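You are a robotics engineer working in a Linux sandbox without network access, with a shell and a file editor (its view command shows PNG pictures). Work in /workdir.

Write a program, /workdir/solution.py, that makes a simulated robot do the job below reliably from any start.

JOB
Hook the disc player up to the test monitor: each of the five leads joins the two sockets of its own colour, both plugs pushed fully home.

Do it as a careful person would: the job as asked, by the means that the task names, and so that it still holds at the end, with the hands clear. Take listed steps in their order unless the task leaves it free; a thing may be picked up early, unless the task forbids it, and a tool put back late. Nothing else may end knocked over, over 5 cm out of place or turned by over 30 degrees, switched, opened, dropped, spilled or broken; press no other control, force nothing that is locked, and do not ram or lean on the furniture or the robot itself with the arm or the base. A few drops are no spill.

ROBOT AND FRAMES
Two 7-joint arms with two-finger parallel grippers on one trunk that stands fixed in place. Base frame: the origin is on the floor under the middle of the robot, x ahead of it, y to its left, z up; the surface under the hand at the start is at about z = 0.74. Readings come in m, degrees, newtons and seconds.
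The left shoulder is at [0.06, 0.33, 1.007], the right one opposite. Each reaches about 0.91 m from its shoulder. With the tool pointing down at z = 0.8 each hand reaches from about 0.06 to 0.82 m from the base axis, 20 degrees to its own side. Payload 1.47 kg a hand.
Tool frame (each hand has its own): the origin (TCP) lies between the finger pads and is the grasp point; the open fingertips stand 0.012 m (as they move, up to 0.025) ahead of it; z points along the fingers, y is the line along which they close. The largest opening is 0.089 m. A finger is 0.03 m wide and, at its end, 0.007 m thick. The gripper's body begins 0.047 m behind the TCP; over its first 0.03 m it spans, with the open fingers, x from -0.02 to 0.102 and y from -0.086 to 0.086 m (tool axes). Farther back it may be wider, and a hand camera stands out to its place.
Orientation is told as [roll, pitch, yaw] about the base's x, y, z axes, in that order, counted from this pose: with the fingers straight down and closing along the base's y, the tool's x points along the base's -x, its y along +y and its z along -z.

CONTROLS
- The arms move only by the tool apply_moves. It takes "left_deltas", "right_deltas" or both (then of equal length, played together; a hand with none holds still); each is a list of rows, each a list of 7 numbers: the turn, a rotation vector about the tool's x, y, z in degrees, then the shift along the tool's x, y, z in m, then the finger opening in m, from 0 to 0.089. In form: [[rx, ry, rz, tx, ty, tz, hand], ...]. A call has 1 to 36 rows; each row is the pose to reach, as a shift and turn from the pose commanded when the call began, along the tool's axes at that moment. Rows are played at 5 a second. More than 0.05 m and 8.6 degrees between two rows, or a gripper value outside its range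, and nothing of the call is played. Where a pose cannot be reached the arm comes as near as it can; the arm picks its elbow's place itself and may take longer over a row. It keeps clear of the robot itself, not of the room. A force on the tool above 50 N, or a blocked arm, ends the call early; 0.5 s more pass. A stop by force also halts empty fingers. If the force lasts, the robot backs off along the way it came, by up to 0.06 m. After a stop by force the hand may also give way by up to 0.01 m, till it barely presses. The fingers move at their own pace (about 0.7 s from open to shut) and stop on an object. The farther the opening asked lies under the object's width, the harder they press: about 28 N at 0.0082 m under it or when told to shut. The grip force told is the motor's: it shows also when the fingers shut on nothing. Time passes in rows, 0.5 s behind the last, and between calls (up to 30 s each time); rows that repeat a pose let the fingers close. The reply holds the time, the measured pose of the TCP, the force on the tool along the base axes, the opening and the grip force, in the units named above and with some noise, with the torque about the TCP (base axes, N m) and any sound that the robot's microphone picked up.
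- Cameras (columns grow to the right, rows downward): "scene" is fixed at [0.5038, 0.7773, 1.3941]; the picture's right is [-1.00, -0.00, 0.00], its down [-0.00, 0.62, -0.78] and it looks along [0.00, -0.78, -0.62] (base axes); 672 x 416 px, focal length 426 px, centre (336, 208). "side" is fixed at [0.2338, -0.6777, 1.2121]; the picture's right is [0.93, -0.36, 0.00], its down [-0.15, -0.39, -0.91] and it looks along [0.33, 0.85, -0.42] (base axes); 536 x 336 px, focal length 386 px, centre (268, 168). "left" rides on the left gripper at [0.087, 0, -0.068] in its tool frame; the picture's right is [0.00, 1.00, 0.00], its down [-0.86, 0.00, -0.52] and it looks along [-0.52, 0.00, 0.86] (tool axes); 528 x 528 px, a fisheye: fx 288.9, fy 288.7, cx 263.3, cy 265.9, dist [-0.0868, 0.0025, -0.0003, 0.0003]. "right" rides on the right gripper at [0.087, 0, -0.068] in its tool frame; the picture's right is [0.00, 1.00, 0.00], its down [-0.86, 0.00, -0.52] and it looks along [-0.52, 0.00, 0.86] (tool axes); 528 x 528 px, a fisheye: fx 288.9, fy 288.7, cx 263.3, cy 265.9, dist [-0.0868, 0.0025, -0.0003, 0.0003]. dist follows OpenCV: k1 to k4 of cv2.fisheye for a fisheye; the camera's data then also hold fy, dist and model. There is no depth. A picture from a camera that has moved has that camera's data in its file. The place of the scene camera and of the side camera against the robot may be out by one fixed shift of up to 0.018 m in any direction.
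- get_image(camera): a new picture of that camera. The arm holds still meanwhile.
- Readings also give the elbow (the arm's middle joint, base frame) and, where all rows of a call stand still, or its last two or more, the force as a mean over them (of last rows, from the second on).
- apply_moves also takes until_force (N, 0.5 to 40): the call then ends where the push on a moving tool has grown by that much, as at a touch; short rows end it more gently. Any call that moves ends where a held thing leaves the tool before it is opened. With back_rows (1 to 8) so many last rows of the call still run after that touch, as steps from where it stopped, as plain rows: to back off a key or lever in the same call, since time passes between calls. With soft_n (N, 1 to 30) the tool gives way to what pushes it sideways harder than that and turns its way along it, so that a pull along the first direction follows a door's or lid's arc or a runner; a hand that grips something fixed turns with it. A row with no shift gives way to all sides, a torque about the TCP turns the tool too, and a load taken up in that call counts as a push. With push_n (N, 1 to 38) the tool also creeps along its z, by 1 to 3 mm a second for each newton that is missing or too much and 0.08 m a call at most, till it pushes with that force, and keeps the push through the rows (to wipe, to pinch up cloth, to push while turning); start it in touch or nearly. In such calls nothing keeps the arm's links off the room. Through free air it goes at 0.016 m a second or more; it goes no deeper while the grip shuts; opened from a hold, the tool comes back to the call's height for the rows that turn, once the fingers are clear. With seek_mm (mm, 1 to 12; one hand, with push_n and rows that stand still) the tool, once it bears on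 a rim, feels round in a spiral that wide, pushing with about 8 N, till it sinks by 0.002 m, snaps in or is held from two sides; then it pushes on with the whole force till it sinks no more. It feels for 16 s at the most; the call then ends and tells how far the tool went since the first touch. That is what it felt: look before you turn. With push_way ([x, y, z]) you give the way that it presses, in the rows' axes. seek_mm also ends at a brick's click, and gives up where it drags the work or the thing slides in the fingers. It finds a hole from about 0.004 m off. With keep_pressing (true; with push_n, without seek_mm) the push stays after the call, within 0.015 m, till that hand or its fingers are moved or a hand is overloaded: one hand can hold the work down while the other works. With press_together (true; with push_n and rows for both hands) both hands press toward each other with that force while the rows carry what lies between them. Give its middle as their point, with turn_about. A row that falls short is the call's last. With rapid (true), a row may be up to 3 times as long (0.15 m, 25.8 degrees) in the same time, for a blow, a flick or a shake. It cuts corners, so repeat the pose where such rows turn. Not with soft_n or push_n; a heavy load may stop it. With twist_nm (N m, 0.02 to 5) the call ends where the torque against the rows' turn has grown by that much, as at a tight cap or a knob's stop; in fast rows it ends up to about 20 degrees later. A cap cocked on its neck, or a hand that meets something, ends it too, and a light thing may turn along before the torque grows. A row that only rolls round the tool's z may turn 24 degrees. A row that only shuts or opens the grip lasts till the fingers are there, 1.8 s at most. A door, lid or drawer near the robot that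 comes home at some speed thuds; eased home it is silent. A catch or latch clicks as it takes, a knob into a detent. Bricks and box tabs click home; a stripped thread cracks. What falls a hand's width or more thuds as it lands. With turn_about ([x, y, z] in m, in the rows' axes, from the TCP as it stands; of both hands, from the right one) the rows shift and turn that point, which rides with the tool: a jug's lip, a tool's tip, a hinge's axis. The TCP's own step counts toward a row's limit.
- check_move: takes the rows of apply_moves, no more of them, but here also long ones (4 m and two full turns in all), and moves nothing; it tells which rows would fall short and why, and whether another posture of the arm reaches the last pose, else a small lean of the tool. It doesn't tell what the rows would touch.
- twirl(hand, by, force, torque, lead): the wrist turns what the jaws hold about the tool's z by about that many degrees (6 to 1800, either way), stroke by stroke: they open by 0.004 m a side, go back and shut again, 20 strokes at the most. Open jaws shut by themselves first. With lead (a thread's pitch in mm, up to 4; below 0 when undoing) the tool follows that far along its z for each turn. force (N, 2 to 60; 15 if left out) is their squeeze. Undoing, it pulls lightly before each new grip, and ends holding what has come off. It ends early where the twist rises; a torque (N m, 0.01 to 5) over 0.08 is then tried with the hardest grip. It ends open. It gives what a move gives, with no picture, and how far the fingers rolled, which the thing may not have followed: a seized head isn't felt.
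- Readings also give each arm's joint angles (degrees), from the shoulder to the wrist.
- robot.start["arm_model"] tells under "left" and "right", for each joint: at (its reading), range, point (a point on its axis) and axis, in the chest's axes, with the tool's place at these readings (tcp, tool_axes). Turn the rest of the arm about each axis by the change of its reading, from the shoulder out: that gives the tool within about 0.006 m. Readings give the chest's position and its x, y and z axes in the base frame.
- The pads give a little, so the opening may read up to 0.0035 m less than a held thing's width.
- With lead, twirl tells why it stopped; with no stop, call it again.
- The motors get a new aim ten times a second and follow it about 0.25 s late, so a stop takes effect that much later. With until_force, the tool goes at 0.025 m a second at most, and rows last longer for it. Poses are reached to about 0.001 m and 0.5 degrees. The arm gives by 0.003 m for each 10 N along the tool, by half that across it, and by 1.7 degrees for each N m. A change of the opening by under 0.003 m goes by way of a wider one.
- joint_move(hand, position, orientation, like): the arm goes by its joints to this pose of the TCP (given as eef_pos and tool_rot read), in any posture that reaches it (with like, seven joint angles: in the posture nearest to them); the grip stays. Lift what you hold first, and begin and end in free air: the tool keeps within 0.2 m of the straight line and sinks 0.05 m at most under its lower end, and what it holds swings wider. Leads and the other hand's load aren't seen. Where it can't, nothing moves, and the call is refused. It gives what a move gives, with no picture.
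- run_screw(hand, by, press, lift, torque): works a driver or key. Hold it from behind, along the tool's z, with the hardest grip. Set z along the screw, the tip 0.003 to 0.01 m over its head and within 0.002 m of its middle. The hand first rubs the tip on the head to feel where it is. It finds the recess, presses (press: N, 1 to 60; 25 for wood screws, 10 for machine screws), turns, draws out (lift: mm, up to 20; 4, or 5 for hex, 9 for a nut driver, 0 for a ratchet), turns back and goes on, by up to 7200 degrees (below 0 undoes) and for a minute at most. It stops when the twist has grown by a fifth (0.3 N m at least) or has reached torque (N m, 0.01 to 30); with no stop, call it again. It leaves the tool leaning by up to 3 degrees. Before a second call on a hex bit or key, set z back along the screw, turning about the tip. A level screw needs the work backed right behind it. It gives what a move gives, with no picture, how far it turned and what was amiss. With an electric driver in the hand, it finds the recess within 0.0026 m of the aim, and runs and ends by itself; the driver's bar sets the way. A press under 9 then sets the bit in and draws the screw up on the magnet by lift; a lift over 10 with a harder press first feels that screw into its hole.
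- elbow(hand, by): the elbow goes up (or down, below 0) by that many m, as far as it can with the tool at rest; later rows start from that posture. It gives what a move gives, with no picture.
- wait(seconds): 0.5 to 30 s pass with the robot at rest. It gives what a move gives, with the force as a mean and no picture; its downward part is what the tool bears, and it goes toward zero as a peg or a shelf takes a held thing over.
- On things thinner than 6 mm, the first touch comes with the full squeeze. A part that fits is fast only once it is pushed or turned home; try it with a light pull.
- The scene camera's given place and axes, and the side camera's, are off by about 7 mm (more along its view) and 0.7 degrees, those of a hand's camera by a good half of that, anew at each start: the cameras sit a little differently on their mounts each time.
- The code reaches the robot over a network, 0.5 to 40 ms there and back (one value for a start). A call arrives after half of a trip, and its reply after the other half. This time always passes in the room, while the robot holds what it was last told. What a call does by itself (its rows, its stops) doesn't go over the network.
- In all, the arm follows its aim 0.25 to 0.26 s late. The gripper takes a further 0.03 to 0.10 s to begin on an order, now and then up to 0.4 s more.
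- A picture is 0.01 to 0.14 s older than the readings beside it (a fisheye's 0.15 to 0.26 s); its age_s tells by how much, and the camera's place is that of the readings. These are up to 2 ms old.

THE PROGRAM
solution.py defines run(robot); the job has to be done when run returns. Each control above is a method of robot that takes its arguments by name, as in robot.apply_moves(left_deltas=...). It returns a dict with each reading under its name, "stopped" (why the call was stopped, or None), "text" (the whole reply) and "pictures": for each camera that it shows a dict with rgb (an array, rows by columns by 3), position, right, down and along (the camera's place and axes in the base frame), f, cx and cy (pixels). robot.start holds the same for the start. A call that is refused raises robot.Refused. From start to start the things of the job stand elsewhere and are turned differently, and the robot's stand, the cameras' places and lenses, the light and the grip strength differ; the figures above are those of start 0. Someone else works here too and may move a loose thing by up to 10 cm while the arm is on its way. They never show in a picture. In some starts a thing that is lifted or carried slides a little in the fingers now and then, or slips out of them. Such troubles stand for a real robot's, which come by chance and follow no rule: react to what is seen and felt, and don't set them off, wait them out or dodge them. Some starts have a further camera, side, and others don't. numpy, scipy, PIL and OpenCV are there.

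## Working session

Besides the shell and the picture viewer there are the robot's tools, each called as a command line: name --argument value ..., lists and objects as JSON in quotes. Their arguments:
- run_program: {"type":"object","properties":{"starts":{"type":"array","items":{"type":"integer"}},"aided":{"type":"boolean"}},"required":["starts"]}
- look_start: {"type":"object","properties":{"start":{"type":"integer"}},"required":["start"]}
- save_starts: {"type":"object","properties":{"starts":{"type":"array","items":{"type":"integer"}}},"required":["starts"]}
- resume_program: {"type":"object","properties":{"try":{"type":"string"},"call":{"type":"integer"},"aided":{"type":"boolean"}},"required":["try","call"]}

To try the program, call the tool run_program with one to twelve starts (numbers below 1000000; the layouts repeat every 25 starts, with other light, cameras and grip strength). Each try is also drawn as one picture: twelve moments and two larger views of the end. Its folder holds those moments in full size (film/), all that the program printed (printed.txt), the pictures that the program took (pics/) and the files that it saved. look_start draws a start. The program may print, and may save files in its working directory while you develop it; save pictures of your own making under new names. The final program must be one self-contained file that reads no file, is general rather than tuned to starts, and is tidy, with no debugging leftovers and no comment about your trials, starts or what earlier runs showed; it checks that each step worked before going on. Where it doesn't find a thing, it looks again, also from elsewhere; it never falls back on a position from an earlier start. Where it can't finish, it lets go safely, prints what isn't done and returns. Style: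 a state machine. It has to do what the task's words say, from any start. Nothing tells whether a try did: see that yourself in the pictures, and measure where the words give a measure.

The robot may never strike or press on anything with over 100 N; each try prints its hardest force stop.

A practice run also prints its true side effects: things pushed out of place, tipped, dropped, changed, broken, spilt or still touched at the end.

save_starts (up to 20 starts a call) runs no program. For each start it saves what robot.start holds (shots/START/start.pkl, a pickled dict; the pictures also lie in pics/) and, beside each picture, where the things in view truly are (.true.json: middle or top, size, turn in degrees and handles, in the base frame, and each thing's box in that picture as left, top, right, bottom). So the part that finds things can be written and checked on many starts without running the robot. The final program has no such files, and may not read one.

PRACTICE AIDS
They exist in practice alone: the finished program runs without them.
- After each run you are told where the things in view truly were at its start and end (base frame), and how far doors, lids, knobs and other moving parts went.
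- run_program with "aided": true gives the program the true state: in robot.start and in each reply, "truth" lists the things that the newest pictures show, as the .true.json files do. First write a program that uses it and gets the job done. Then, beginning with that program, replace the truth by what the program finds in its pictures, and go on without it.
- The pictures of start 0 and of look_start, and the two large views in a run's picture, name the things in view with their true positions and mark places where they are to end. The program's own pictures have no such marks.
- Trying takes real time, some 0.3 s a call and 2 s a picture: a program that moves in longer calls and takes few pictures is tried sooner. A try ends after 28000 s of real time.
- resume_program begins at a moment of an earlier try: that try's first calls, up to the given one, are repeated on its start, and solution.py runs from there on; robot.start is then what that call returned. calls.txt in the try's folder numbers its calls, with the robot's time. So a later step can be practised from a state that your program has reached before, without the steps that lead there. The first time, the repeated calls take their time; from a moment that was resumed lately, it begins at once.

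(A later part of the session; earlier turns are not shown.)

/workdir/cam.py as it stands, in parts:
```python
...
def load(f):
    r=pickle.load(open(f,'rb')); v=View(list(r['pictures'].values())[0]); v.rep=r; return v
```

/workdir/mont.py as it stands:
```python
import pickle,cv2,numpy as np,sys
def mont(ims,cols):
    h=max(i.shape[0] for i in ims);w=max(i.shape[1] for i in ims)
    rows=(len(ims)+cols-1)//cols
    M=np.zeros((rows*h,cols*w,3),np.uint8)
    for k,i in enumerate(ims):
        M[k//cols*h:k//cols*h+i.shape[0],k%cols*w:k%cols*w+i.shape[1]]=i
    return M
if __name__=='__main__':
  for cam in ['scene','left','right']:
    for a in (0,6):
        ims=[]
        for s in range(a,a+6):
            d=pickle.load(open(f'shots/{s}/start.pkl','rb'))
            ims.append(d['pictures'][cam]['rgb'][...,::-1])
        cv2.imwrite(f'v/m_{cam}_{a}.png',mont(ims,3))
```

```bash
cd /workdir && cat src/b_vision.py
```

```text
# ---------------------------------------------------------------- pictures

# Hue range, and the saturation on a lead's edge, in a picture whose bench is made grey.
PAINT = {"red": (-14, 12.5, 0.62), "orange": (12.5, 44, 0.62), "green": (85, 155, 0.27), "blue": (-165, -105, 0.34)}


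class View:
    """A hand camera's picture, with the tool's pose and opening at that time."""

    def __init__(self, picture, tool, opening, mount):
        self.rgb = np.asarray(picture["rgb"])
        self.tool, self.opening = tool, opening
        self.focal = np.array([picture["f"], picture.get("fy", picture["f"])])
        self.centre = np.array([picture["cx"], picture["cy"]])
        self.dist = np.array(picture["dist"])
        self.given_at = np.array(picture["position"], float)
        given = np.array([picture["right"], picture["down"], picture["along"]], float).T
        self.given_axes = Rotation.from_matrix(given).as_matrix()
        self.remount(mount)

    def remount(self, mount):
        """Correct the camera's given place by a shift and a turn in its own axes."""
        self.at = self.given_at + self.given_axes @ mount[:3]
        self.axes = self.given_axes @ Rotation.from_rotvec(mount[3:]).as_matrix()

    def _stretch(self, angle):
        return np.polyval(np.r_[self.dist[::-1], 1.0], angle * angle)

    def project(self, points):
        local = (np.asarray(points) - self.at) @ self.axes
        radius = np.hypot(local[..., 0], local[..., 1]) + 1e-12
        angle = np.minimum(np.arctan2(radius, local[..., 2]), 1.5)
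        return local[..., :2] * (angle * self._stretch(angle) / radius)[..., None] * self.focal + self.centre

    def camera_rays(self, pixels):
        flat = (np.asarray(pixels) - self.centre) / self.focal
        radius = np.linalg.norm(flat, axis=-1) + 1e-12
        angle = radius
        for _ in range(12):
            angle = radius / self._stretch(angle)
        return np.concatenate([flat * (np.sin(angle) / radius)[..., None], np.cos(angle)[..., None]], -1)

    def sample(self, image, points, outside=0.0):
        """The image's values where these points show."""
        return self.sample_pixels(image, self.project(points), outside)

    @staticmethod
    def sample_pixels(image, pixels, outside=0.0):
        return ndimage.map_coordinates(image, [pixels[..., 1], pixels[..., 0]], np.float32, order=1, cval=outside)

    def outline(self, *parts):
        """The mask of some convex bodies, each given by points."""
        mask = np.zeros(self.rgb.shape[:2], np.uint8)
        for points in parts:
            hull = cv2.convexHull(np.round(self.project(points) * 16).astype(np.int32))
            cv2.fillConvexPoly(mask, hull, 1, shift=4)
        return mask

    @cached_property
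    def clear(self):
        """1 where the picture shows the room, 0 on the gripper and off the lens."""
        half, tip = self.opening / 2, finger_tip(self.opening)
        parts = []
        for sign in (1, -1):
            section = (((0, tip), (0.007, tip), (0, tip - 0.047), (0.007, tip - 0.047)),
                       ((0, tip - 0.018), (0.013, tip - 0.018), (0, tip - 0.05), (0.013, tip - 0.05)),
                       ((0.002, tip - 0.042), (0.016, tip - 0.042), (0.034, tip - 0.066), (0.002, tip - 0.08),
                        (0.05, tip - 0.08)))
            for shape in section:
                parts.append(self.tool.to_base([[x, sign * (half + y), z] for y, z in shape
                                                for x in (-FINGER_HALF_WIDTH, FINGER_HALF_WIDTH)]))
        hidden = self.outline(*parts)
        rows, columns = np.indices(hidden.shape)
        hidden[np.hypot(columns - self.centre[0], rows - self.centre[1]) > 0.97 * self.focal[0]] = 1
        hidden[rows > self.centre[1] + 0.56 * self.focal[1]] = 1
        return 1 - cv2.dilate(hidden, np.ones((5, 5), np.uint8))

    @cached_property
    def bench_colour(self):
        height, width = self.rgb.shape[:2]
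        patch = self.rgb[height // 8:height // 2:2, width // 5:4 * width // 5:2].reshape(-1, 3)
        return np.maximum(np.median(patch, axis=0), 10.0)

    @cached_property
    def tones(self):
        """Hue, saturation and brightness, all counted from the bench's colour."""
        even = cv2.GaussianBlur(self.rgb.astype(np.float32), (0, 0), 0.6) / self.bench_colour
        warm = even[..., 0] - (even[..., 1] + even[..., 2]) / 2
        yellow = (even[..., 1] - even[..., 2]) * 0.866
        bright = even.mean(axis=2)
        return np.degrees(np.arctan2(yellow, warm)), np.hypot(warm, yellow) / (bright + 0.05), bright

    @cached_property
    def paint(self):
        """For each colour, how much of each pixel has it: 0 to 1."""
        hue, saturation, bright = self.tones
        lit = np.clip((bright - 0.12) / 0.08, 0, 1)
        maps = {colour: (hue > low) * (hue <= high) * lit * np.clip(saturation / edge - 0.5, 0, 1)
                for colour, (low, high, edge) in PAINT.items()}
        glare = min(1.7, float(np.mean(255.0 / self.bench_colour)))
        pale = (saturation < 0.5) & (hue > -25) & (hue < 60)
        shining = np.clip(2 * (bright - 1) / (glare - 1) - 0.5, 0, 1) * (saturation > 0.1)
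        fringe = cv2.dilate((saturation > 0.6).astype(np.uint8), np.ones((5, 5), np.uint8))
        shaded = np.clip((saturation - 0.13) / 0.1, 0, 1) * np.clip((bright - 0.5) / 0.25, 0, 1) * (1 - fringe)
        maps["white"] = pale * np.maximum(shining, shaded)
        return {colour: amount.astype(np.float32) for colour, amount in maps.items()}

    @cached_property
    def value(self):
        return self.rgb.max(axis=2).astype(np.float32)

    def disc(self, unit, colour):
        """The mask of a socket's disc, with a margin."""
        return self.outline(unit.socket(colour) + circle(DISC_RADIUS + 0.002, np.arange(0, 360, 20), unit.frame[1]))

    def seated_plugs(self, unit, colours):
        """The mask of these plugs, sitting in the unit."""
        return self.outline(*[plug_rings(unit.seat(colour), unit.inward, part)
                              for colour in colours for part in (BODY, BOOT)])


# ---------------------------------------------------------------- sockets

def circle(radius, angles, across):
    angles = np.radians(angles)
    return radius * (np.outer(np.cos(angles), across) + np.outer(np.sin(angles), UP))


def search_unit(view, near, reach, colours=None):
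    """Look for a row of five sockets, each of another colour, within reach (x, y) of a place."""
    cell = 0.002
    xs = np.arange(-reach[0] - 0.03, reach[0] + 0.03, cell)
    ys = np.arange(-reach[1] - 0.07, reach[1] + 0.07, cell)
    grid = near + np.stack(np.meshgrid(xs, ys, [0.0], indexing="ij"), -1)
    inner = view.project(grid + circle(0.007, np.arange(0, 360, 45), heading(90)))
    outer = view.project(grid + circle(0.0145, [0, 40, 75, 105, 140, 180], heading(90)))
    dark = view.sample_pixels((view.tones[2] < 0.55).astype(np.float32), outer).mean(-1)
    discs = np.array([view.sample_pixels(view.paint[c] * view.clear, inner).mean(-1) * dark ** 2 for c in COLOURS])
    best = None
    for yaw in np.arange(-24, 25, 1.5):
        steps = np.outer(np.arange(-2, 3), heading(yaw + 90)[:2]) * SOCKET_PITCH / cell
        slots = np.array([np.roll(discs, -np.round(step).astype(int), (1, 2)) for step in steps])
        if colours:
            total = sum(slots[i, COLOURS.index(c)] for i, c in enumerate(colours))
        else:
            total = np.minimum(slots.max(1).sum(0), slots.max(0).sum(0))
        total = ndimage.uniform_filter(total, 2) * (np.abs(grid[:, :, 0, :2] - near[:2]) <= reach).all(-1)
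        i, j = np.unravel_index(total.argmax(), total.shape)
        if best is None or total[i, j] > best[0]:
            best = total[i, j], grid[i, j, 0], yaw, slots[:, :, i, j]
    score, centre, yaw, table = best
    if colours:
        return Unit(centre, yaw, colours) if score > 1.7 else None
    order = tuple(COLOURS[k] for k in table.argmax(1))
    return Unit(centre, yaw, order) if len(set(order)) == 5 and table.max(1).min() > 0.25 else None


def edges(view, image, lines):
    """Where the image steps from dark to bright along each line of points, and whether it clearly does."""
    profile = view.sample(image, lines)
    low, high = profile[..., :4].mean(-1), profile[..., -4:].mean(-1)
    part = np.clip(2 * (profile - low[..., None]) / np.maximum(high - low, 1)[..., None] - 0.5, 0, 1)
    step = lines[..., 1, :] - lines[..., 0, :]
    return lines[..., -1, :] - (part.sum(-1, keepdims=True) - 0.5) * step, high > 1.45 * low + 6


def rim_rays(view, unit, slack, ignore=None):
    """Rays, in the camera's axes, to points on the rims of the sockets' discs, and whose they are."""
    across = unit.frame[1]
    usable = view.clear * (1 - cv2.dilate(view.seated_plugs(unit, unit.plugged), np.ones((7, 7), np.uint8)))
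    usable = (usable if ignore is None else usable * (1 - ignore)).astype(np.float32)
    spokes = circle(1.0, np.arange(0, 360, 7.5), across)
    steps = np.arange(-slack, slack + 1e-6, 0.001)
    shifts = steps[:, None, None] * across + steps[None, :, None] * UP
    rims = unit.sockets[:, None] + shifts[:, :, None, None]
    inside = view.project(rims + (DISC_RADIUS - 0.002) * spokes[::3])
    outside = view.project(rims + (DISC_RADIUS + 0.002) * spokes[::3])
    level = np.log(view.value + 10)
    step = np.clip(view.sample_pixels(level, inside) - view.sample_pixels(level, outside), -0.7, 0.7)
    fit = (step * view.sample_pixels(usable, inside) * view.sample_pixels(usable, outside)).sum((2, 3))
    shift = shifts[np.unravel_index(ndimage.gaussian_filter(fit, 1.0).argmax(), fit.shape)]

    radii = DISC_RADIUS + np.linspace(0.0035, -0.0035, 29)
    lines = unit.sockets[:, None, None] + shift + spokes[:, None] * radii[:, None]
    points, good = edges(view, view.value, lines)
    good &= view.sample(usable, lines).min(-1) > 0.99
    return view.camera_rays(view.project(points[good])), np.nonzero(good)[0]


def rim_errors(view, unit, rays, owners):
    """By how much the rays miss the rims, on the unit's panel."""
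    rays = rays @ view.axes.T
    hits = view.at + rays * ((unit.centre - view.at) @ unit.inward / (rays @ unit.inward))[:, None]
    return np.linalg.norm(hits - unit.sockets[owners], axis=1) - DISC_RADIUS


def track_unit(view, unit, slack=0.008, ignore=None):
    """Bring the unit's place up to date from one picture.  False if it isn't where it was."""
    trial = Unit(unit.centre, unit.yaw, unit.colours, unit.has_screen, unit.plugged)
    start = np.r_[unit.centre[:2], unit.yaw]

    def errors(guess):
        trial.centre, trial.yaw = np.r_[guess[:2], unit.centre[2]], guess[2]
        return np.r_[rim_errors(view, trial, rays, owners) / 0.0003, (guess - start) / [0.01, 0.01, 1.0]]

    for reach in (slack, 0.002):
        rays, owners = rim_rays(view, trial, reach, ignore)
        if len(owners) < 25:
            return False
        fit = least_squares(errors, np.r_[trial.centre[:2], trial.yaw], x_scale=[0.001, 0.001, 0.5], loss="soft_l1")
        close = np.abs(errors(fit.x)[:-3]) < 2.5
    seen = [i for i in range(5) if np.sum(close & (owners == i)) >= 8]
    if close.mean() < 0.7 or sum(disc_paint(view, trial, i, unit.colours[i]) > 0.2 for i in seen) < 2:
        return False
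    unit.centre, unit.yaw = trial.centre, float(trial.yaw)
    return True


def finger_rays(views):
    """Rays, in the camera's axes, to the ends and the outer sides of the open fingers."""
    view, reach = views[0], np.linspace(-0.003, 0.003, 25)
    brightest = np.max([other.value * 128 / other.bench_colour.max() for other in views], axis=0)
    ends = [[(FINGER_HALF_WIDTH, sign * (OPEN_SIDE - inset), OPEN_END + step) for step in reach]
            for sign in (1, -1) for inset in (0.002, 0.003, 0.004)]
    sides = [[(FINGER_HALF_WIDTH, sign * (OPEN_SIDE + step), OPEN_END - inset) for step in reach]
             for sign in (1, -1) for inset in (0.004, 0.007, 0.010)]
    found = [edges(view, brightest, view.tool.to_base(lines)) for lines in (ends, sides)]
    return [view.camera_rays(view.project(points[good])) for points, good in found]


def finger_errors(view, rays):
    """By how much these rays miss the fingers' ends and sides."""
    eye = view.tool.to_tool(view.at)
    ends, sides = (eye + way * (FINGER_HALF_WIDTH - eye[0]) / way[:, :1]
                   for way in (part @ view.axes.T @ view.tool.axes for part in rays))
    return np.r_[ends[:, 2] - OPEN_END, np.abs(sides[:, 1]) - OPEN_SIDE]


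def fit_mount(views, unit, height=None):
    """Fit the camera's mount and the unit's place to several pictures.  Gives the mount, or None.

    Without a height for the sockets this is a first, rough fit.  With one, the open fingers count too.
    """
    def errors(guess):
        unit.centre, unit.yaw = np.r_[guess[6:8], height or guess[8]], float(guess[9])
        terms = [guess[:3] / 0.004, guess[3:6] / 0.007]
        for view, (rays, owners) in zip(views, rims):
            view.remount(guess[:6])
            terms.append(rim_errors(view, unit, rays, owners) / (0.003 * norm(view.at - unit.centre)))
        return np.concatenate(terms + ([finger_errors(views[0], fingers) / 0.0002] if height else []))

    guess = np.r_[np.zeros(6), unit.centre, unit.yaw]
    for slack in (0.004, 0.002, 0.002) if height else (0.014, 0.006, 0.002):
        rims, fingers = [rim_rays(view, unit, slack) for view in views], finger_rays(views)
        guess = least_squares(errors, guess, x_scale=[0.001] * 3 + [0.003] * 3 + [0.001] * 3 + [0.5], loss="soft_l1").x
        misses = np.abs(errors(guess)[6:])
    log("calibrate", (guess * 1000).round(1).tolist(), (finger_errors(views[0], fingers) * 1000).round(1)[1::3].tolist(), [len(o) for _, o in rims], "fit", np.median(misses).round(2), np.mean(misses < 1.5).round(2))  #DEV
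    enough = sum(len(owners) >= 40 for _, owners in rims) >= 3
    return guess[:6] if enough and np.mean(misses < 1.5) > 0.8 else None


def disc_paint(view, unit, index, colour):
    """How much of this colour a socket's disc shows."""
    ring = unit.sockets[index] + circle(0.0075, np.arange(0, 360, 20), unit.frame[1])
    return float(view.sample(view.paint[colour] * view.clear, ring).mean())


def read_row(views, unit):
    """Settle which five marks on the panel are the sockets, and their colours.  False if that is in doubt."""
    def worst_rim(trial):
        counts = np.zeros(5)
        for view in views:
            rays, owners = rim_rays(view, trial, 0.001)
            counts += np.bincount(owners[np.abs(rim_errors(view, trial, rays, owners)) < 0.0007], minlength=5)
        log("rims", counts)  #DEV
        return counts.min()

    trials = [Unit(unit.centre + slot * SOCKET_PITCH * unit.frame[1], unit.yaw, ()) for slot in (-1, 0, 1)]
    counts = [worst_rim(trial) for trial in trials]
    unit.centre = trials[int(np.argmax(counts))].centre
    table = np.array([[max(disc_paint(view, unit, index, colour) for view in views) for colour in COLOURS]
                      for index in range(5)])
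    chosen = linear_sum_assignment(-table)
    unit.colours = tuple(COLOURS[k] for k in chosen[1])
    log("row", unit.colours, table[chosen].round(2))  #DEV
    return max(counts) >= 60 and np.sum(table[chosen] > 0.5) >= 4


# ---------------------------------------------------------------- leads

def patch(along, across):
    """A grid of points in the frame of a plug or a cable, given in millimetres."""
    return np.array([[s, v] for s in along for v in across]) * 0.001


def laid_out(points, at, yaw):
    return np.asarray(at)[..., None, :] + points @ np.array([heading(yaw), heading(yaw + 90)])


class BenchMap:
    """The bench from above, a cell to the millimetre, drawn from the nearest of some pictures."""
    CELL = 0.001

    def __init__(self, views, units, bench, low, high):
        self.bench, self.low = bench, np.array(low[:2], float)
        xs, ys = (np.arange(low[k], high[k], self.CELL) for k in (0, 1))
        self.points = np.stack(np.meshgrid(xs, ys, [bench + 0.004], indexing="ij"), -1)[:, :, 0]
        shape = self.points.shape[:2]
        self.paint = {colour: np.zeros(shape, np.float32) for colour in COLOURS}
        taken = np.zeros(shape, bool)
        nearest = np.full(shape, np.inf)
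        for view in views:
            pixels = view.project(self.points)
            distance = np.linalg.norm(self.points - view.at, axis=-1)
            use = (view.sample_pixels(self.bench_shown(view, units), pixels) > 0.99) & (distance < nearest)
            nearest[use] = distance[use]
            for colour in COLOURS:
                self.paint[colour][use] = view.sample_pixels(view.paint[colour], pixels[use])
            _, saturation, bright = view.tones
            taken[use] = view.sample_pixels((saturation > 0.2) | (bright < 0.3), pixels[use]) > 0.5
        self.seen = np.isfinite(nearest)
        taken = ndimage.binary_closing(taken | (self.paint["white"] > 0.5), iterations=2)
        self.bulky = self.distance_to(self.distance_to(~taken) > 0.017) < 0.027
        self.mask = {colour: self.without_specks((self.paint[colour] > 0.5) & ~self.bulky) for colour in COLOURS}

    @staticmethod
    def bench_shown(view, units):
        shown = view.clear.copy()
        for unit in units:
            shown &= 1 - view.seated_plugs(unit, unit.plugged)
            for box in unit.boxes:
                for left in np.linspace(*box[1], 10, endpoint=False):
                    slab = (box[0], (left, left + np.ptp(box[1]) / 10), box[2])
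                    shown &= 1 - view.outline(unit.centre + corners(slab) @ unit.frame)
        return shown

    @staticmethod
    def without_specks(mask, least=25):
        labels, _ = ndimage.label(mask, np.ones((3, 3)))
        return mask & (np.bincount(labels.ravel())[labels] >= least)

    def distance_to(self, mask):
        return np.minimum(cv2.distanceTransform((~mask).astype(np.uint8), cv2.DIST_L2, 5), 1000) * self.CELL

    def sample(self, image, points, outside=0.0):
        cells = (np.asarray(points)[..., :2] - self.low) / self.CELL
        return ndimage.map_coordinates(image, [cells[..., 0], cells[..., 1]], np.float32, order=1, cval=outside)

    def others(self, colour):
        """Where the other leads lie."""
        return np.any([mask for name, mask in self.mask.items() if name != colour], axis=0)

    def find_plugs(self, colour):
        """Loose plugs of this colour, the surest first."""
        body = patch(range(-13, 9, 3), (-4, -2, 0, 2, 4))
        boot = patch(range(-29, -16, 2), (-1, 0, 1))
        beside = np.r_[patch(range(-12, 9, 4), (-13, -11, 11, 13)), patch(range(-32, -20, 2), (-9, -7, 7, 9))]
        ahead = patch(range(17, 28, 2), (-4, -2, 0, 2, 4))
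        paint = self.paint[colour]
        crowd = np.maximum(paint, np.float32(0.5) * ~self.seen)
        spots = self.points[::2, ::2][self.distance_to(~self.mask[colour])[::2, ::2] >= 0.004]
        if not len(spots):
            return []
        yaws = np.arange(-180, 180, 6)
        scores = np.zeros((len(spots), len(yaws)))
        for k, yaw in enumerate(yaws):
            inside, tail, front = (self.sample(paint, laid_out(part, spots, yaw)).mean(1)
                                   for part in (body, boot, ahead))
            flank = self.sample(crowd, laid_out(beside, spots, yaw), 1.0).mean(1)
            scores[:, k] = 0.7 * inside + 0.3 * tail - 0.8 * flank - 0.5 * front - 0.5 * (tail < 0.3)
        plugs = []
        while scores.max() > 0.6:
            i, k = np.unravel_index(scores.argmax(), scores.shape)
            plug = Plug(colour, np.r_[spots[i, :2], self.bench + PLUG_RADIUS], float(yaws[k]), float(scores[i, k]))
            apart = np.abs((spots - spots[i]) @ np.array([heading(plug.yaw), heading(plug.yaw + 90)]).T)
            scores[(apart[:, 0] < 0.032) & (apart[:, 1] < 0.011)] = 0
            if self.has_cable(plug):
                plugs.append(plug)
        return plugs

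    def has_cable(self, plug):
        """Whether a thin line of the plug's colour goes on from its back, or under a unit."""
        fan = np.array([heading(plug.yaw + 180 + turn) for turn in np.arange(-45, 46, 1.5)])
        arcs = plug.at + np.arange(0.030, 0.075, 0.005)[:, None, None] * fan
        filled = (self.sample(self.mask[plug.colour], arcs) > 0.5).mean(1)
        hidden = self.sample(self.seen, arcs[:, len(fan) // 2]) < 0.5
        return np.mean((filled > 0) & (filled < 0.3) | hidden) > 0.55


def fit_plug(view, colour, place, count, pull=None, ignore=None):
    """Match a plug's outline to the picture.

    place(values) gives the plug's middle and axis for so many values, which start at 0 and are
    scaled like millimetres.  Gives the values, and how well the outline fits: up to 1.
    """
    zoom = 3
    at, axis = place(np.zeros(count))
    around = view.project(plug_rings(at, axis, ((-0.05, 0.018), (0.03, 0.018))))
    low, high = np.floor(around.min(0)), np.ceil(around.max(0))
    columns, rows = (low[k] + np.arange(int(high[k] - low[k]) * zoom) / zoom for k in (0, 1))
    pixels = np.stack(np.meshgrid(columns, rows), -1)
    paint = view.sample_pixels(view.paint[colour], pixels)
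    counts = view.sample_pixels(np.ones_like(view.value) if ignore is None else 1.0 - ignore, pixels)
    vote = (2 * paint - 1) * counts

    def outline(values):
        mask = np.zeros(paint.shape, np.uint8)
        for part in (BODY, BOOT, STUB):
            points = (view.project(plug_rings(*place(values), part)) - low) * zoom
            cv2.fillConvexPoly(mask, cv2.convexHull(np.round(points * 16).astype(np.int32)), 255, cv2.LINE_AA, 4)
        return mask * np.float32(1 / 255)

    area = max(float((outline(np.zeros(count)) * counts).sum()), 1.0)

    def cost(values):
        return -float((outline(values) * vote).sum()) / area + (0 if pull is None else np.sum(pull * values ** 2))

    values = np.zeros(count)
    for size in (2.5, 0.8):
        simplex = values + np.vstack([np.zeros(count), size * np.eye(count)])
        values = minimize(cost, values, method="Nelder-Mead",
                          options={"initial_simplex": simplex, "xatol": 0.05, "fatol": 1e-4}).x
    mask = outline(values) * counts
    return values, float((mask * paint).sum() / max(mask.sum(), 1.0))


def refine_plug(view, plug):
    """A loose plug's exact place, from a picture taken close by."""
    def place(values):
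        return plug.at + np.r_[values[:2] * 0.001, 0.0], heading(plug.yaw + 2 * values[2])

    values, score = fit_plug(view, plug.colour, place, 3)
    at, axis = place(values)
    return Plug(plug.colour, at, yaw_of(axis), score)


def fit_seated_plug(view, unit, colour):
    """How far the plug stands out beyond its seat, or None if the picture doesn't tell."""
    def place(values):
        at = unit.seat(colour) - values[0] * 0.001 * unit.inward + values[1] * 0.001 * unit.frame[1]
        return at, heading(unit.yaw + 2 * values[2])

    ignore = view.disc(unit, colour) | (1 - view.clear)
    values, score = fit_plug(view, colour, place, 3, np.array([0, 0.002, 0.002]), ignore)
    log("seated", colour, values.round(2), round(score, 2))  #DEV
    return values[0] * 0.001 if score > 0.75 and abs(values[1]) < 3 else None


def socket_is_empty(view, unit, colour):
    """Whether the part of the disc's rim shows that a plug would hide."""
    spokes = circle(1.0, np.arange(0, 360, 10), unit.frame[1])
    inside, outside = (unit.socket(colour) + (DISC_RADIUS + step) * spokes for step in (-0.0025, 0.003))
    plug = view.seated_plugs(unit, [colour]) * view.clear
    hidden = (view.sample(plug, inside) > 0.99) & (view.sample(plug, outside) > 0.99)
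    shows = view.sample(view.value, inside[hidden]) > 1.45 * view.sample(view.value, outside[hidden]) + 6
    log("empty?", colour, int(shows.sum()), len(shows))  #DEV
    return len(shows) >= 3 and shows.mean() > 0.7
```

```bash
cd /workdir && cat build.py devlog.py dev.py lg.py sh.py; cat x2.py; ls runs; nproc
```

```text
import glob,sys,re
# build.py dev [extra.py] | final
src=''.join(open(f).read() for f in sorted(glob.glob('/workdir/src/*.py')))
if sys.argv[1]=='final':
    src=''.join(l for l in src.splitlines(True) if not l.rstrip().endswith('#DEV')).rstrip()+'\n'
else:
    src+='\n'+open('/workdir/devlog.py').read()+''.join(open(f).read() for f in sys.argv[2:])
compile(src,'solution.py','exec')
open('/workdir/solution.py','w').write(src); print(len(src.splitlines()),'lines')
import pickle as _pk, time as _tm
_LOG=open('log.txt','w'); _T0=_tm.time()
def log(*a):
    _LOG.write(' '.join(str(np.round(x,4)) if isinstance(x,(np.ndarray,float,np.floating)) else str(x) for x in a)+'\n'); _LOG.flush()
class _Spy:
    def __init__(s,robot): s.r=robot; s.start=robot.start; s.Refused=robot.Refused; s.n=0; s.calls=0; s.truth=None
    def __getattr__(s,k):
        f=getattr(s.r,k)
        def g(**kw):
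            r=f(**kw); s.calls+=1
            if k=='get_image': s.truth=r.get('truth'); return r
            hs=[h for h in HANDS if h+'_deltas' in kw or kw.get('hand')==h]
            ex=[l for l in r['text'].split('\n') if not l.startswith(('left_','right_','time','chest','left joints','right joints'))]
            log('   #%d t=%.1f'%(s.calls,r['time']),k[:5],{a:b for a,b in kw.items() if not a.endswith('deltas')} or '',*['%s n%d %s %s F%s w%.4f'%(h[0],len(kw.get(h+'_deltas',[])),r[h+'_eef_pos'],r[h+'_tool_rot'],r.get(h+'_mean force',r[h+'_force']),r[h+'_width']) for h in hs],ex or '')
            return r
        return g
_look=Rig.look; _init=Rig.__init__
def _newinit(s,robot): _init(s,_Spy(robot))
def _newlook(s,hand):
    v=_look(s,hand); R=s.robot
    d=dict(hand=hand,picture=dict(rgb=cv2.imencode('.png',v.rgb)[1],f=v.focal[0],fy=v.focal[1],cx=v.centre[0],cy=v.centre[1],dist=v.dist,position=v.given_at,right=v.given_axes[:,0],down=v.given_axes[:,1],along=v.given_axes[:,2]),tool=(v.tool.at,*v.tool.angles),opening=v.opening,mount=s.mount[hand],truth=R.truth,units=[(u.centre,u.yaw,u.colours,u.has_screen,set(u.plugged)) for u in getattr(s,'dev_units',{}).values()])
    _pk.dump(d,open('v%03d.pkl'%R.n,'wb')); log('   #%d VIEW'%R.calls,R.n,hand,'real %.0f'%(_tm.time()-_T0)); v.number=R.n; R.n+=1
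    return v
Rig.__init__=_newinit; Rig.look=_newlook

_CAP=1900
_plan=Job.plan
def _capped(s):
    if _tm.time()-_T0>_CAP or s.rig.reading['time']>620:
        print('DEV CAP'); return State.DONE
    return _plan(s)
Job.plan=_capped
_run=Job.run
def _guarded(s):
    try: _run(s)
    except Exception:
        import traceback; log(traceback.format_exc()); print(traceback.format_exc())
    print('sim',s.rig.reading['time'],'real',round(_tm.time()-_T0),dict((k.name,v) for k,v in s.rounds.items()))
Job.run=_guarded
import glob,pickle,json,sys,time
src=''.join(open(f).read() for f in sorted(glob.glob('/workdir/src/*.py')))
def log(*a): print(*a)
exec(compile(src,'all','exec'))
from mont import mont
def pview(f,mount=np.zeros(6),w=0.089):
    r=pickle.load(open(f,'rb')); h=list(r['pictures'])[0]
    v=View(r['pictures'][h],Pose.from_axes(*r['tool'][h]),w,mount); v.rep=r; return v
BGR={'red':(0,0,255),'orange':(0,140,255),'green':(0,200,0),'blue':(255,60,0),'white':(255,255,255)}
def drawmap(m,plugs=()):
    im=np.zeros(m.seen.shape+(3,),np.uint8); im[m.seen]=70; im[m.bulky]=(110,40,110)
    for c in COLOURS: im[m.mask[c]]=BGR[c]
    for p in plugs:
        a=((p.at[:2]-m.low)/m.CELL)[::-1]; b=a+35*p.axis[:2][::-1]
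        cv2.line(im,tuple(a.astype(int)),tuple(b.astype(int)),(0,255,255),1); cv2.circle(im,tuple(a.astype(int)),20,(0,255,255),1)
    return im[::-1,::-1].copy()
def lv(f,mount=None):
    d=pickle.load(open(f,'rb')); p=dict(d['picture']); p['rgb']=cv2.imdecode(p['rgb'],1)
    v=View(p,Pose(*d['tool']),d['opening'],d['mount'] if mount is None else mount); v.truth=d['truth']; v.hand=d['hand']
    v.units=[Unit(*u) for u in d['units']]; return v
def sheet(d,idx,cols=4,scale=1.0,out='v/a.png'):
    ims=[]
    for i in idx:
        v=lv(f'{d}/v{i:03d}.pkl'); im=cv2.resize(v.rgb[::-1,::-1,::-1],None,fx=scale,fy=scale,interpolation=cv2.INTER_AREA if scale<1 else cv2.INTER_CUBIC).copy(); cv2.putText(im,f'{i}{v.hand[0]}',(5,25),0,0.8,(0,255,255),2); ims.append(im)
    cv2.imwrite(out,mont(ims,cols))
import sys,glob,re
d=sorted(glob.glob('runs/'+sys.argv[1]))[-1]
out=[];cur='';n=0
for l in open(d+'/log.txt'):
    l=l.rstrip()
    if 'VIEW' in l: n=int(l.split()[2]); continue
    if l.startswith('   #'):
        call=l.split()[0]
        if 'stopped' in l and 'as much as was asked' not in l: cur+=' !STOP('+call+')'
        m=re.search(r"heard: ([a-z ]*)",l)
        if m and m.group(1)!='snap': cur+=' ('+m.group(1)+')'
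        continue
    f=lambda s:' '.join('%.3f'%float(x) if abs(float(x))<1 else '%.0f'%float(x) for x in re.findall(r'-?\d+\.?\d*(?:e[-+]\d+)?',s))
    if l.startswith('STEP'):
        p=l.split(); print(cur); cur=f'{call} v{n} {p[1]} {p[2][0]} '+f(' '.join(p[3:]).split('Plug')[0])+(' CABLE' if 'cable' in l else '')+(' TO '+f(l.split('array')[1].split('score')[0]) if 'Plug' in l else '')
    elif l.startswith('plugs'):
        if not l.endswith('missing 0'): cur+=' miss'+l.split()[-1]+f'@v{n}'
    elif l.startswith('pushed'): cur+=' d%.0f'%float(l.split('[')[1].split()[0])
    elif l.startswith('seated'): cur+=' seat '+l.split('[')[1].split()[0]+'/'+l.split()[-1]
    elif l.startswith('room'): cur+=' '+l.replace('room ','').replace(' ','').replace('0.0','')
    elif l.startswith('unit ['): cur+=f' v{n}'
    elif l.startswith(('GIVE','BACK','unit not','unit moved','Trace','NOTE')): cur+=f' <{l[:100]} {call} v{n}>'
    elif l.startswith('STATE'):
        s=l.split()[1]
        if s in('LAY_DOWN','RESEAT','CHECK','FREE','LIFT'): cur+=' '+s
print(cur)
from dev import *
d=glob.glob('runs/'+sys.argv[1])[-1]
sheet(d,eval('list(np.r_[%s])'%sys.argv[2]),int(sys.argv[3]) if len(sys.argv)>3 else 4,float(sys.argv[4]) if len(sys.argv)>4 else 0.8)
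def run(robot):
    rig=Rig(robot); hand='right'; rig.asked[hand]=0.0
    inward=heading(-1.58); side=heading(88.42); p0=rig.pose(hand)
    def plane():
        t=rig.robot.get_image(camera='scene')['truth']
        print('      ',[(x['name'][0],x['centre'],x['tilt']) for x in t if x['name'].endswith('plug') and x['centre'][2]>0.76 and x['centre'][1]<0.05])
        return max(x['centre'][0] for x in t if x['name']=='blue plug' and x['centre'][1]<0.05)
    x0=plane(); origin=np.array([0.6623,-0.0146,0.7930]); print(p0.at,x0)
    def rel(): return ((rig.pose(hand).at-origin)@np.array([inward,side,UP]).T*1000).round(1)
    def go(d,l,u,**o): return rig.shift(hand,origin+(d*inward+l*side+u*UP)*0.001-rig.pose(hand).at,**o)
    way=lambda: (inward@rig.pose(hand).axes).tolist()
    for name,offs in (('rep',[(0,0),(1.5,0),(-1.5,0),(0,1.5),(0,-1.5),(-3,0),(0,3)]),('soft',[(0,0),(1.5,0),(-1.5,0),(0,-1.5),(3,0),(0,3)]),('seek',[(0,0),(-3,0),(0,-3)])):
        for l,u in offs:
            rig.shift(hand,(-0.008-rel()[0]/1000)*inward,step=0.004); go(-8,l,u,step=0.004); go(-4,l,u,step=0.003); out=[rel()]
            try:
                if name=='rep':
                    for k in range(3):
                        ok=rig.shift(hand,(0.0055-rel()[0]/1000)*inward,step=0.001,until_force=7); out+=[rel(),rig.force(hand)]
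                        if ok: break
                elif name=='soft':
                    ok=rig.shift(hand,(0.0055-rel()[0]/1000)*inward,step=0.001,until_force=8,soft_n=1.5); out+=[rel(),rig.force(hand)]
                else:
                    t=rig.reading['time']; ok=rig.play({hand:[rig.pose(hand)]*3},push_n=6,push_way=way(),seek_mm=6); out+=[rel(),rig.force(hand),round(rig.reading['time']-t,1),[x for x in rig.reading['text'].split('\n') if not x.startswith(('left','right','time','chest'))]]
            except robot.Refused as e: out+=[str(e)]; ok=True
            x=plane(); origin=origin+(x-x0)*inward; slid=round((x-x0)*1000); x0=x
            print(name,(l,u),ok,*out,'slid',slid)
003_start0
004_start0
005_start0
006_start102
006_start103
006_start106
006_start110
006_start111
006_start112
006_start114
006_start116
006_start118
006_start119
006_start121
006_start124
007_start21
007_start24
007_start3
008_start1
008_start10
009_start25
009_start27
009_start30
009_start36
009_start39
009_start42
010_start25
011_start25
2
```

```bash
cd /workdir && ls shots | tr '\n' ' '; ls shots/3 shots/3/pics; python3 lg.py 009_start39; python3 lg.py 009_start36; python3 sh.py 009_start39 12:24 4 0.75
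```

```text
0 1 10 11 12 13 14 15 16 17 18 19 2 20 21 22 23 24 3 4 5 6 7 8 9 shots/3:
pics
start.pkl

shots/3/pics:
000_left.json
000_left.png
000_left.true.json
000_right.json
000_right.png
000_right.true.json
000_scene.json
000_scene.png
000_scene.true.json
000_side.json
000_side.png
000_side.true.json

#19 v13 blue l 0.585 0.212 0.744 85 0.000 0.000 CABLE TO 0.626 0.088 0.746 64 100 LAY_DOWN
#34 v16 blue r 0.662 -0.209 0.746 -102 0.000 0.000 <GIVE UP no room #37 v17>
#40 v19 blue r 0.646 0.051 0.744 -53 0.000 0.000 CABLE TO 0.641 0.020 0.746 64 -77 LAY_DOWN
#54 v22 blue r 0.668 -0.178 0.744 -103 0.000 0.000 CABLE TO 0.682 -0.206 0.746 64 -79 <GIVE UP no cable #57 v23>
#60 v25 blue r 0.645 0.035 0.744 -56 0.000 0.000 CABLE TO 0.640 0.003 0.746 64 -79 LAY_DOWN
#74 v28 blue r 0.646 0.001 0.744 -51 0.000 0.000 CABLE TO 0.642 -0.032 0.746 64 -77 LAY_DOWN
#88 v31 blue r 0.631 -0.003 0.744 -78 0.000 0.000 CABLE TO 0.644 -0.032 0.746 64 -78 LAY_DOWN
#102 v34 blue r 0.631 -0.012 0.744 -87 0.000 0.000 CABLE TO 0.643 -0.034 0.746 64 -77 LAY_DOWN
#116 v37 blue r 0.625 -0.037 0.744 -69 0.000 0.000 CABLE TO 0.642 -0.059 0.746 64 -75 LAY_DOWN
#130 v40 orange l 0.569 0.386 0.746 90 0.000 -0.000 (25,012) v42 d5 seat -0.03/0.96
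#153 v45 orange r 0.582 -0.178 0.746 -90 0.000 0.000 (25,012) v47 d6 seat -0.6/0.96
#176 v50 green r 0.627 -0.177 0.744 -77 0.000 0.000 CABLE TO 0.598 -0.152 0.746 64 -86 LAY_DOWN
#190 v53 green r 0.606 -0.204 0.746 -84 0.000 10 (25,012) v55 d-2 d-4 d-4 <BACK OUT missed #211 v55> LAY_DOWN
#217 v57 green r 0.608 -0.208 0.746 -84 0.000 0.000 (25,012) v59 d-3 d-4 d-4 <BACK OUT missed #238 v59> LAY_DOWN
#244 v61 green r 0.605 -0.162 0.744 -87 0.000 0.000 CABLE TO 0.580 -0.122 0.746 64 -89 LAY_DOWN
#258 v64 green r 0.584 -0.174 0.746 -90 0.000 10 (25,012) v66 d-1 d-3 d-3 <BACK OUT missed #279 v66> LAY_DOWN
#285 v68 green r 0.586 -0.178 0.746 -90 0.000 10 (25,012) v70 d-4 d-4 d2 <BACK OUT missed #306 v70> LAY_DOWN
#312 v72 green r 0.589 -0.135 0.744 -87 0.000 0.000 CABLE TO 0.583 -0.084 0.746 64 -80 LAY_DOWN
#326 v75 green r 0.596 -0.136 0.746 -78 0.000 10 (25,012) v77 d5 seat -0.67/0.97
#350 v80 green l 0.527 0.392 0.746 90 0.000 -0.000 (25,012) v82 d6 seat -0.41/0.96
#373 v85 white r 0.494 -0.250 0.746 -90 0.000 10 (25,012) v87 d6 seat -0.86/0.97

#18 v12 blue r 0.628 -0.067 0.747 -108 0.000 10 (25,046) v14 d8 seat -0.72/0.96
#41 v17 blue l 0.678 0.453 0.747 90 0.000 0.000 (25,046) v19 d8 seat -1.18/0.96
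#65 v22 red r 0.557 -0.149 0.747 -84 0.000 0.000 (25,012) v24 d7 seat -0.68/0.97
#88 v27 red l 0.651 0.357 0.747 78 0.000 0.000 (25,012) v29 d7 seat -0.88/0.97
#111 v32 white r 0.612 -0.143 0.747 -90 12 15 (25,012) v34 d9 seat -1.92/0.95
#134 v37 white l 0.620 0.351 0.747 54 0.000 -0.000 (25,046) <unit not located #144 v39> <unit not located #146 v40> <unit not located #148 v41> <GIVE UP lost #150 v41> <unit moved [0.71   0.3524 0.7726] [0.6919 0.3248 0.7726] #153 v42>
#153 v43 white l 0.631 0.293 0.747 6 0.000 -0.000 (25,046) <GIVE UP blocked #162 v45> miss1@v47 miss1@v49 miss1@v51
#170 v51 orange r 0.662 -0.149 0.747 -60 8 10 (25,012) v53 d8 seat -0.72/0.96 <unit moved [0.6855 0.0751 0.7726] [0.6858 0.0737 0.7726] #193 v56> miss1@v56 miss1@v58 miss1@v60
#199 v60 orange l 0.558 0.323 0.747 78 0.000 -0.000 (25,012) v62 d8 seat -0.45/0.96 <unit moved [0.6858 0.0737 0.7726] [0.6861 0.0739 0.7726] #223 v65> miss1@v65 miss1@v67 miss1@v69
#229 v69 white l 0.637 0.330 0.745 -5 0.000 0.000 CABLE TO 0.605 0.354 0.747 64 82 <GIVE UP no cable #232 v70> miss1@v72 miss1@v74 miss1@v76
#241 v76 green r 0.473 -0.071 0.747 -96 12 15 (25,012) v78 d7 seat 0.37/0.96 <unit moved [0.6854 0.0749 0.7726] [0.6862 0.0736 0.7726] #265 v81> miss1@v81 miss1@v83 miss1@v85
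#271 v85 green l 0.547 0.471 0.747 66 0.000 0.000 (25,012) v87 d8 seat -0.54/0.97 <unit not located #294 v90> miss1@v90 miss1@v92 miss1@v94
#300 v94 white l 0.612 0.557 0.745 -7 0.000 0.000 CABLE TO 0.579 0.188 0.747 64 85 <GIVE UP no cable #304 v95> <unit not located #307 v96> <unit moved [0.6862 0.0736 0.7726] [0.686  0.0739 0.7726] #307 v97> miss1@v97 miss1@v99 miss1@v101 CHECK seat 0.13/0.97 seat -0.2/0.96 seat -0.41/0.96 seat -1.19/0.93 seat -0.38/0.96 seat -1.04/0.96 seat -2.89/0.9 seat 0.32/0.96 seat 0.4/0.95 <unit moved [0.6934 0.3236 0.7726] [0.6928 0.3242 0.7726] #319 v104> <unit not located #319 v105> miss1@v105 miss1@v107 miss1@v109 CHECK seat 0.23/0.97 seat -0.65/0.97 seat -0.4/0.96 seat -1.34/0.94 seat 0.03/0.96 seat -0.7/0.96 seat -2.3/0.93 seat 0.56/0.96 seat 0.15/0.96
```

View /workdir/v/a.png

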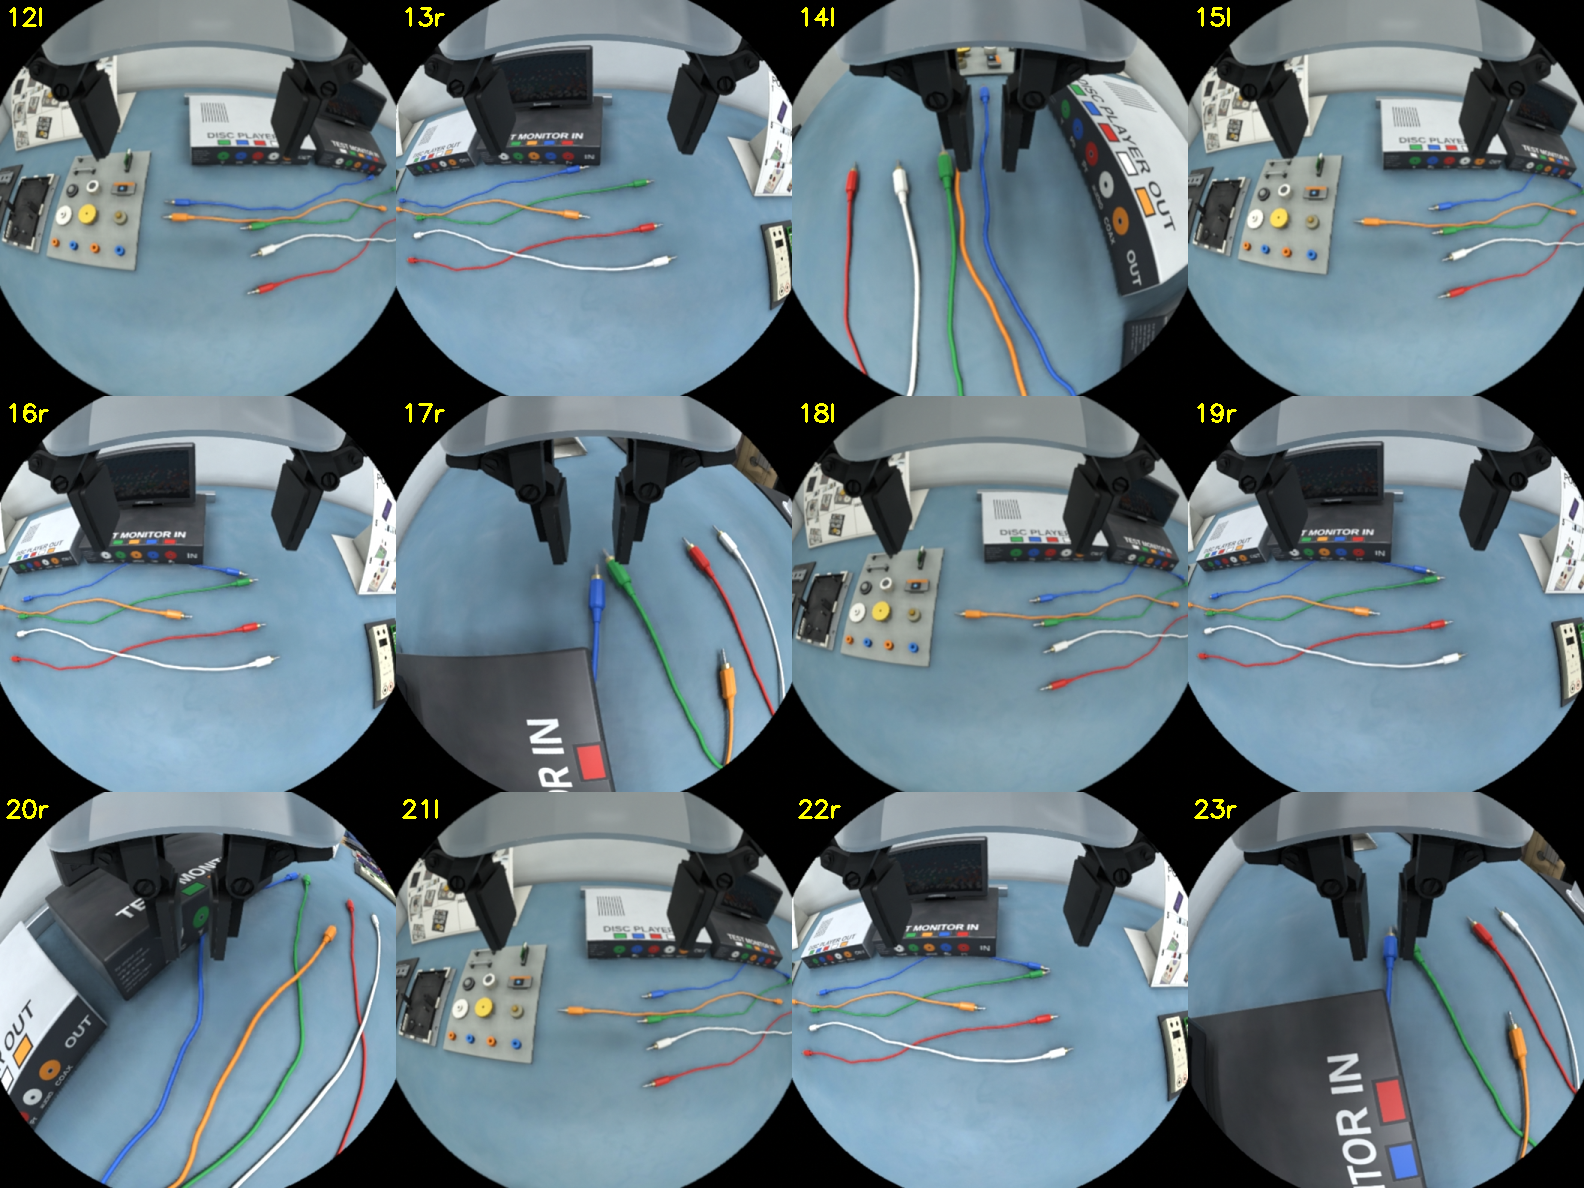

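```bash
cd /workdir && cat > top.py <<'EOF'
# top-down rectification of the scene camera for layouts
from dev import *
def top(n):
    d=f'shots/{n}/pics/'; j=json.load(open(d+'000_scene.json')); im=cv2.imread(d+'000_scene.png')
    xs=np.arange(0.86,0.36,-0.0016); ys=np.arange(0.62,-0.40,-0.0016)
    P=np.stack(np.meshgrid(xs,ys,[0.744],indexing='ij'),-1)[:,:,0]
    L=(P-np.array(j['position']))@np.array([j['right'],j['down'],j['along']]).T
    u=L[...,0]/L[...,2]*j['f']+j['cx']; v=L[...,1]/L[...,2]*j['f']+j['cy']
    o=cv2.remap(im,u.astype('f4'),v.astype('f4'),cv2.INTER_CUBIC); cv2.putText(o,str(n),(5,25),0,0.8,(0,255,255),2); return o
idx=eval('list(np.r_[%s])'%sys.argv[1])
cv2.imwrite('v/a.png',mont([top(n) for n in idx],3))
EOF
python3 top.py 0:12; cp v/a.png v/b.png; python3 top.py 12:25
```

```text
(no output)
```

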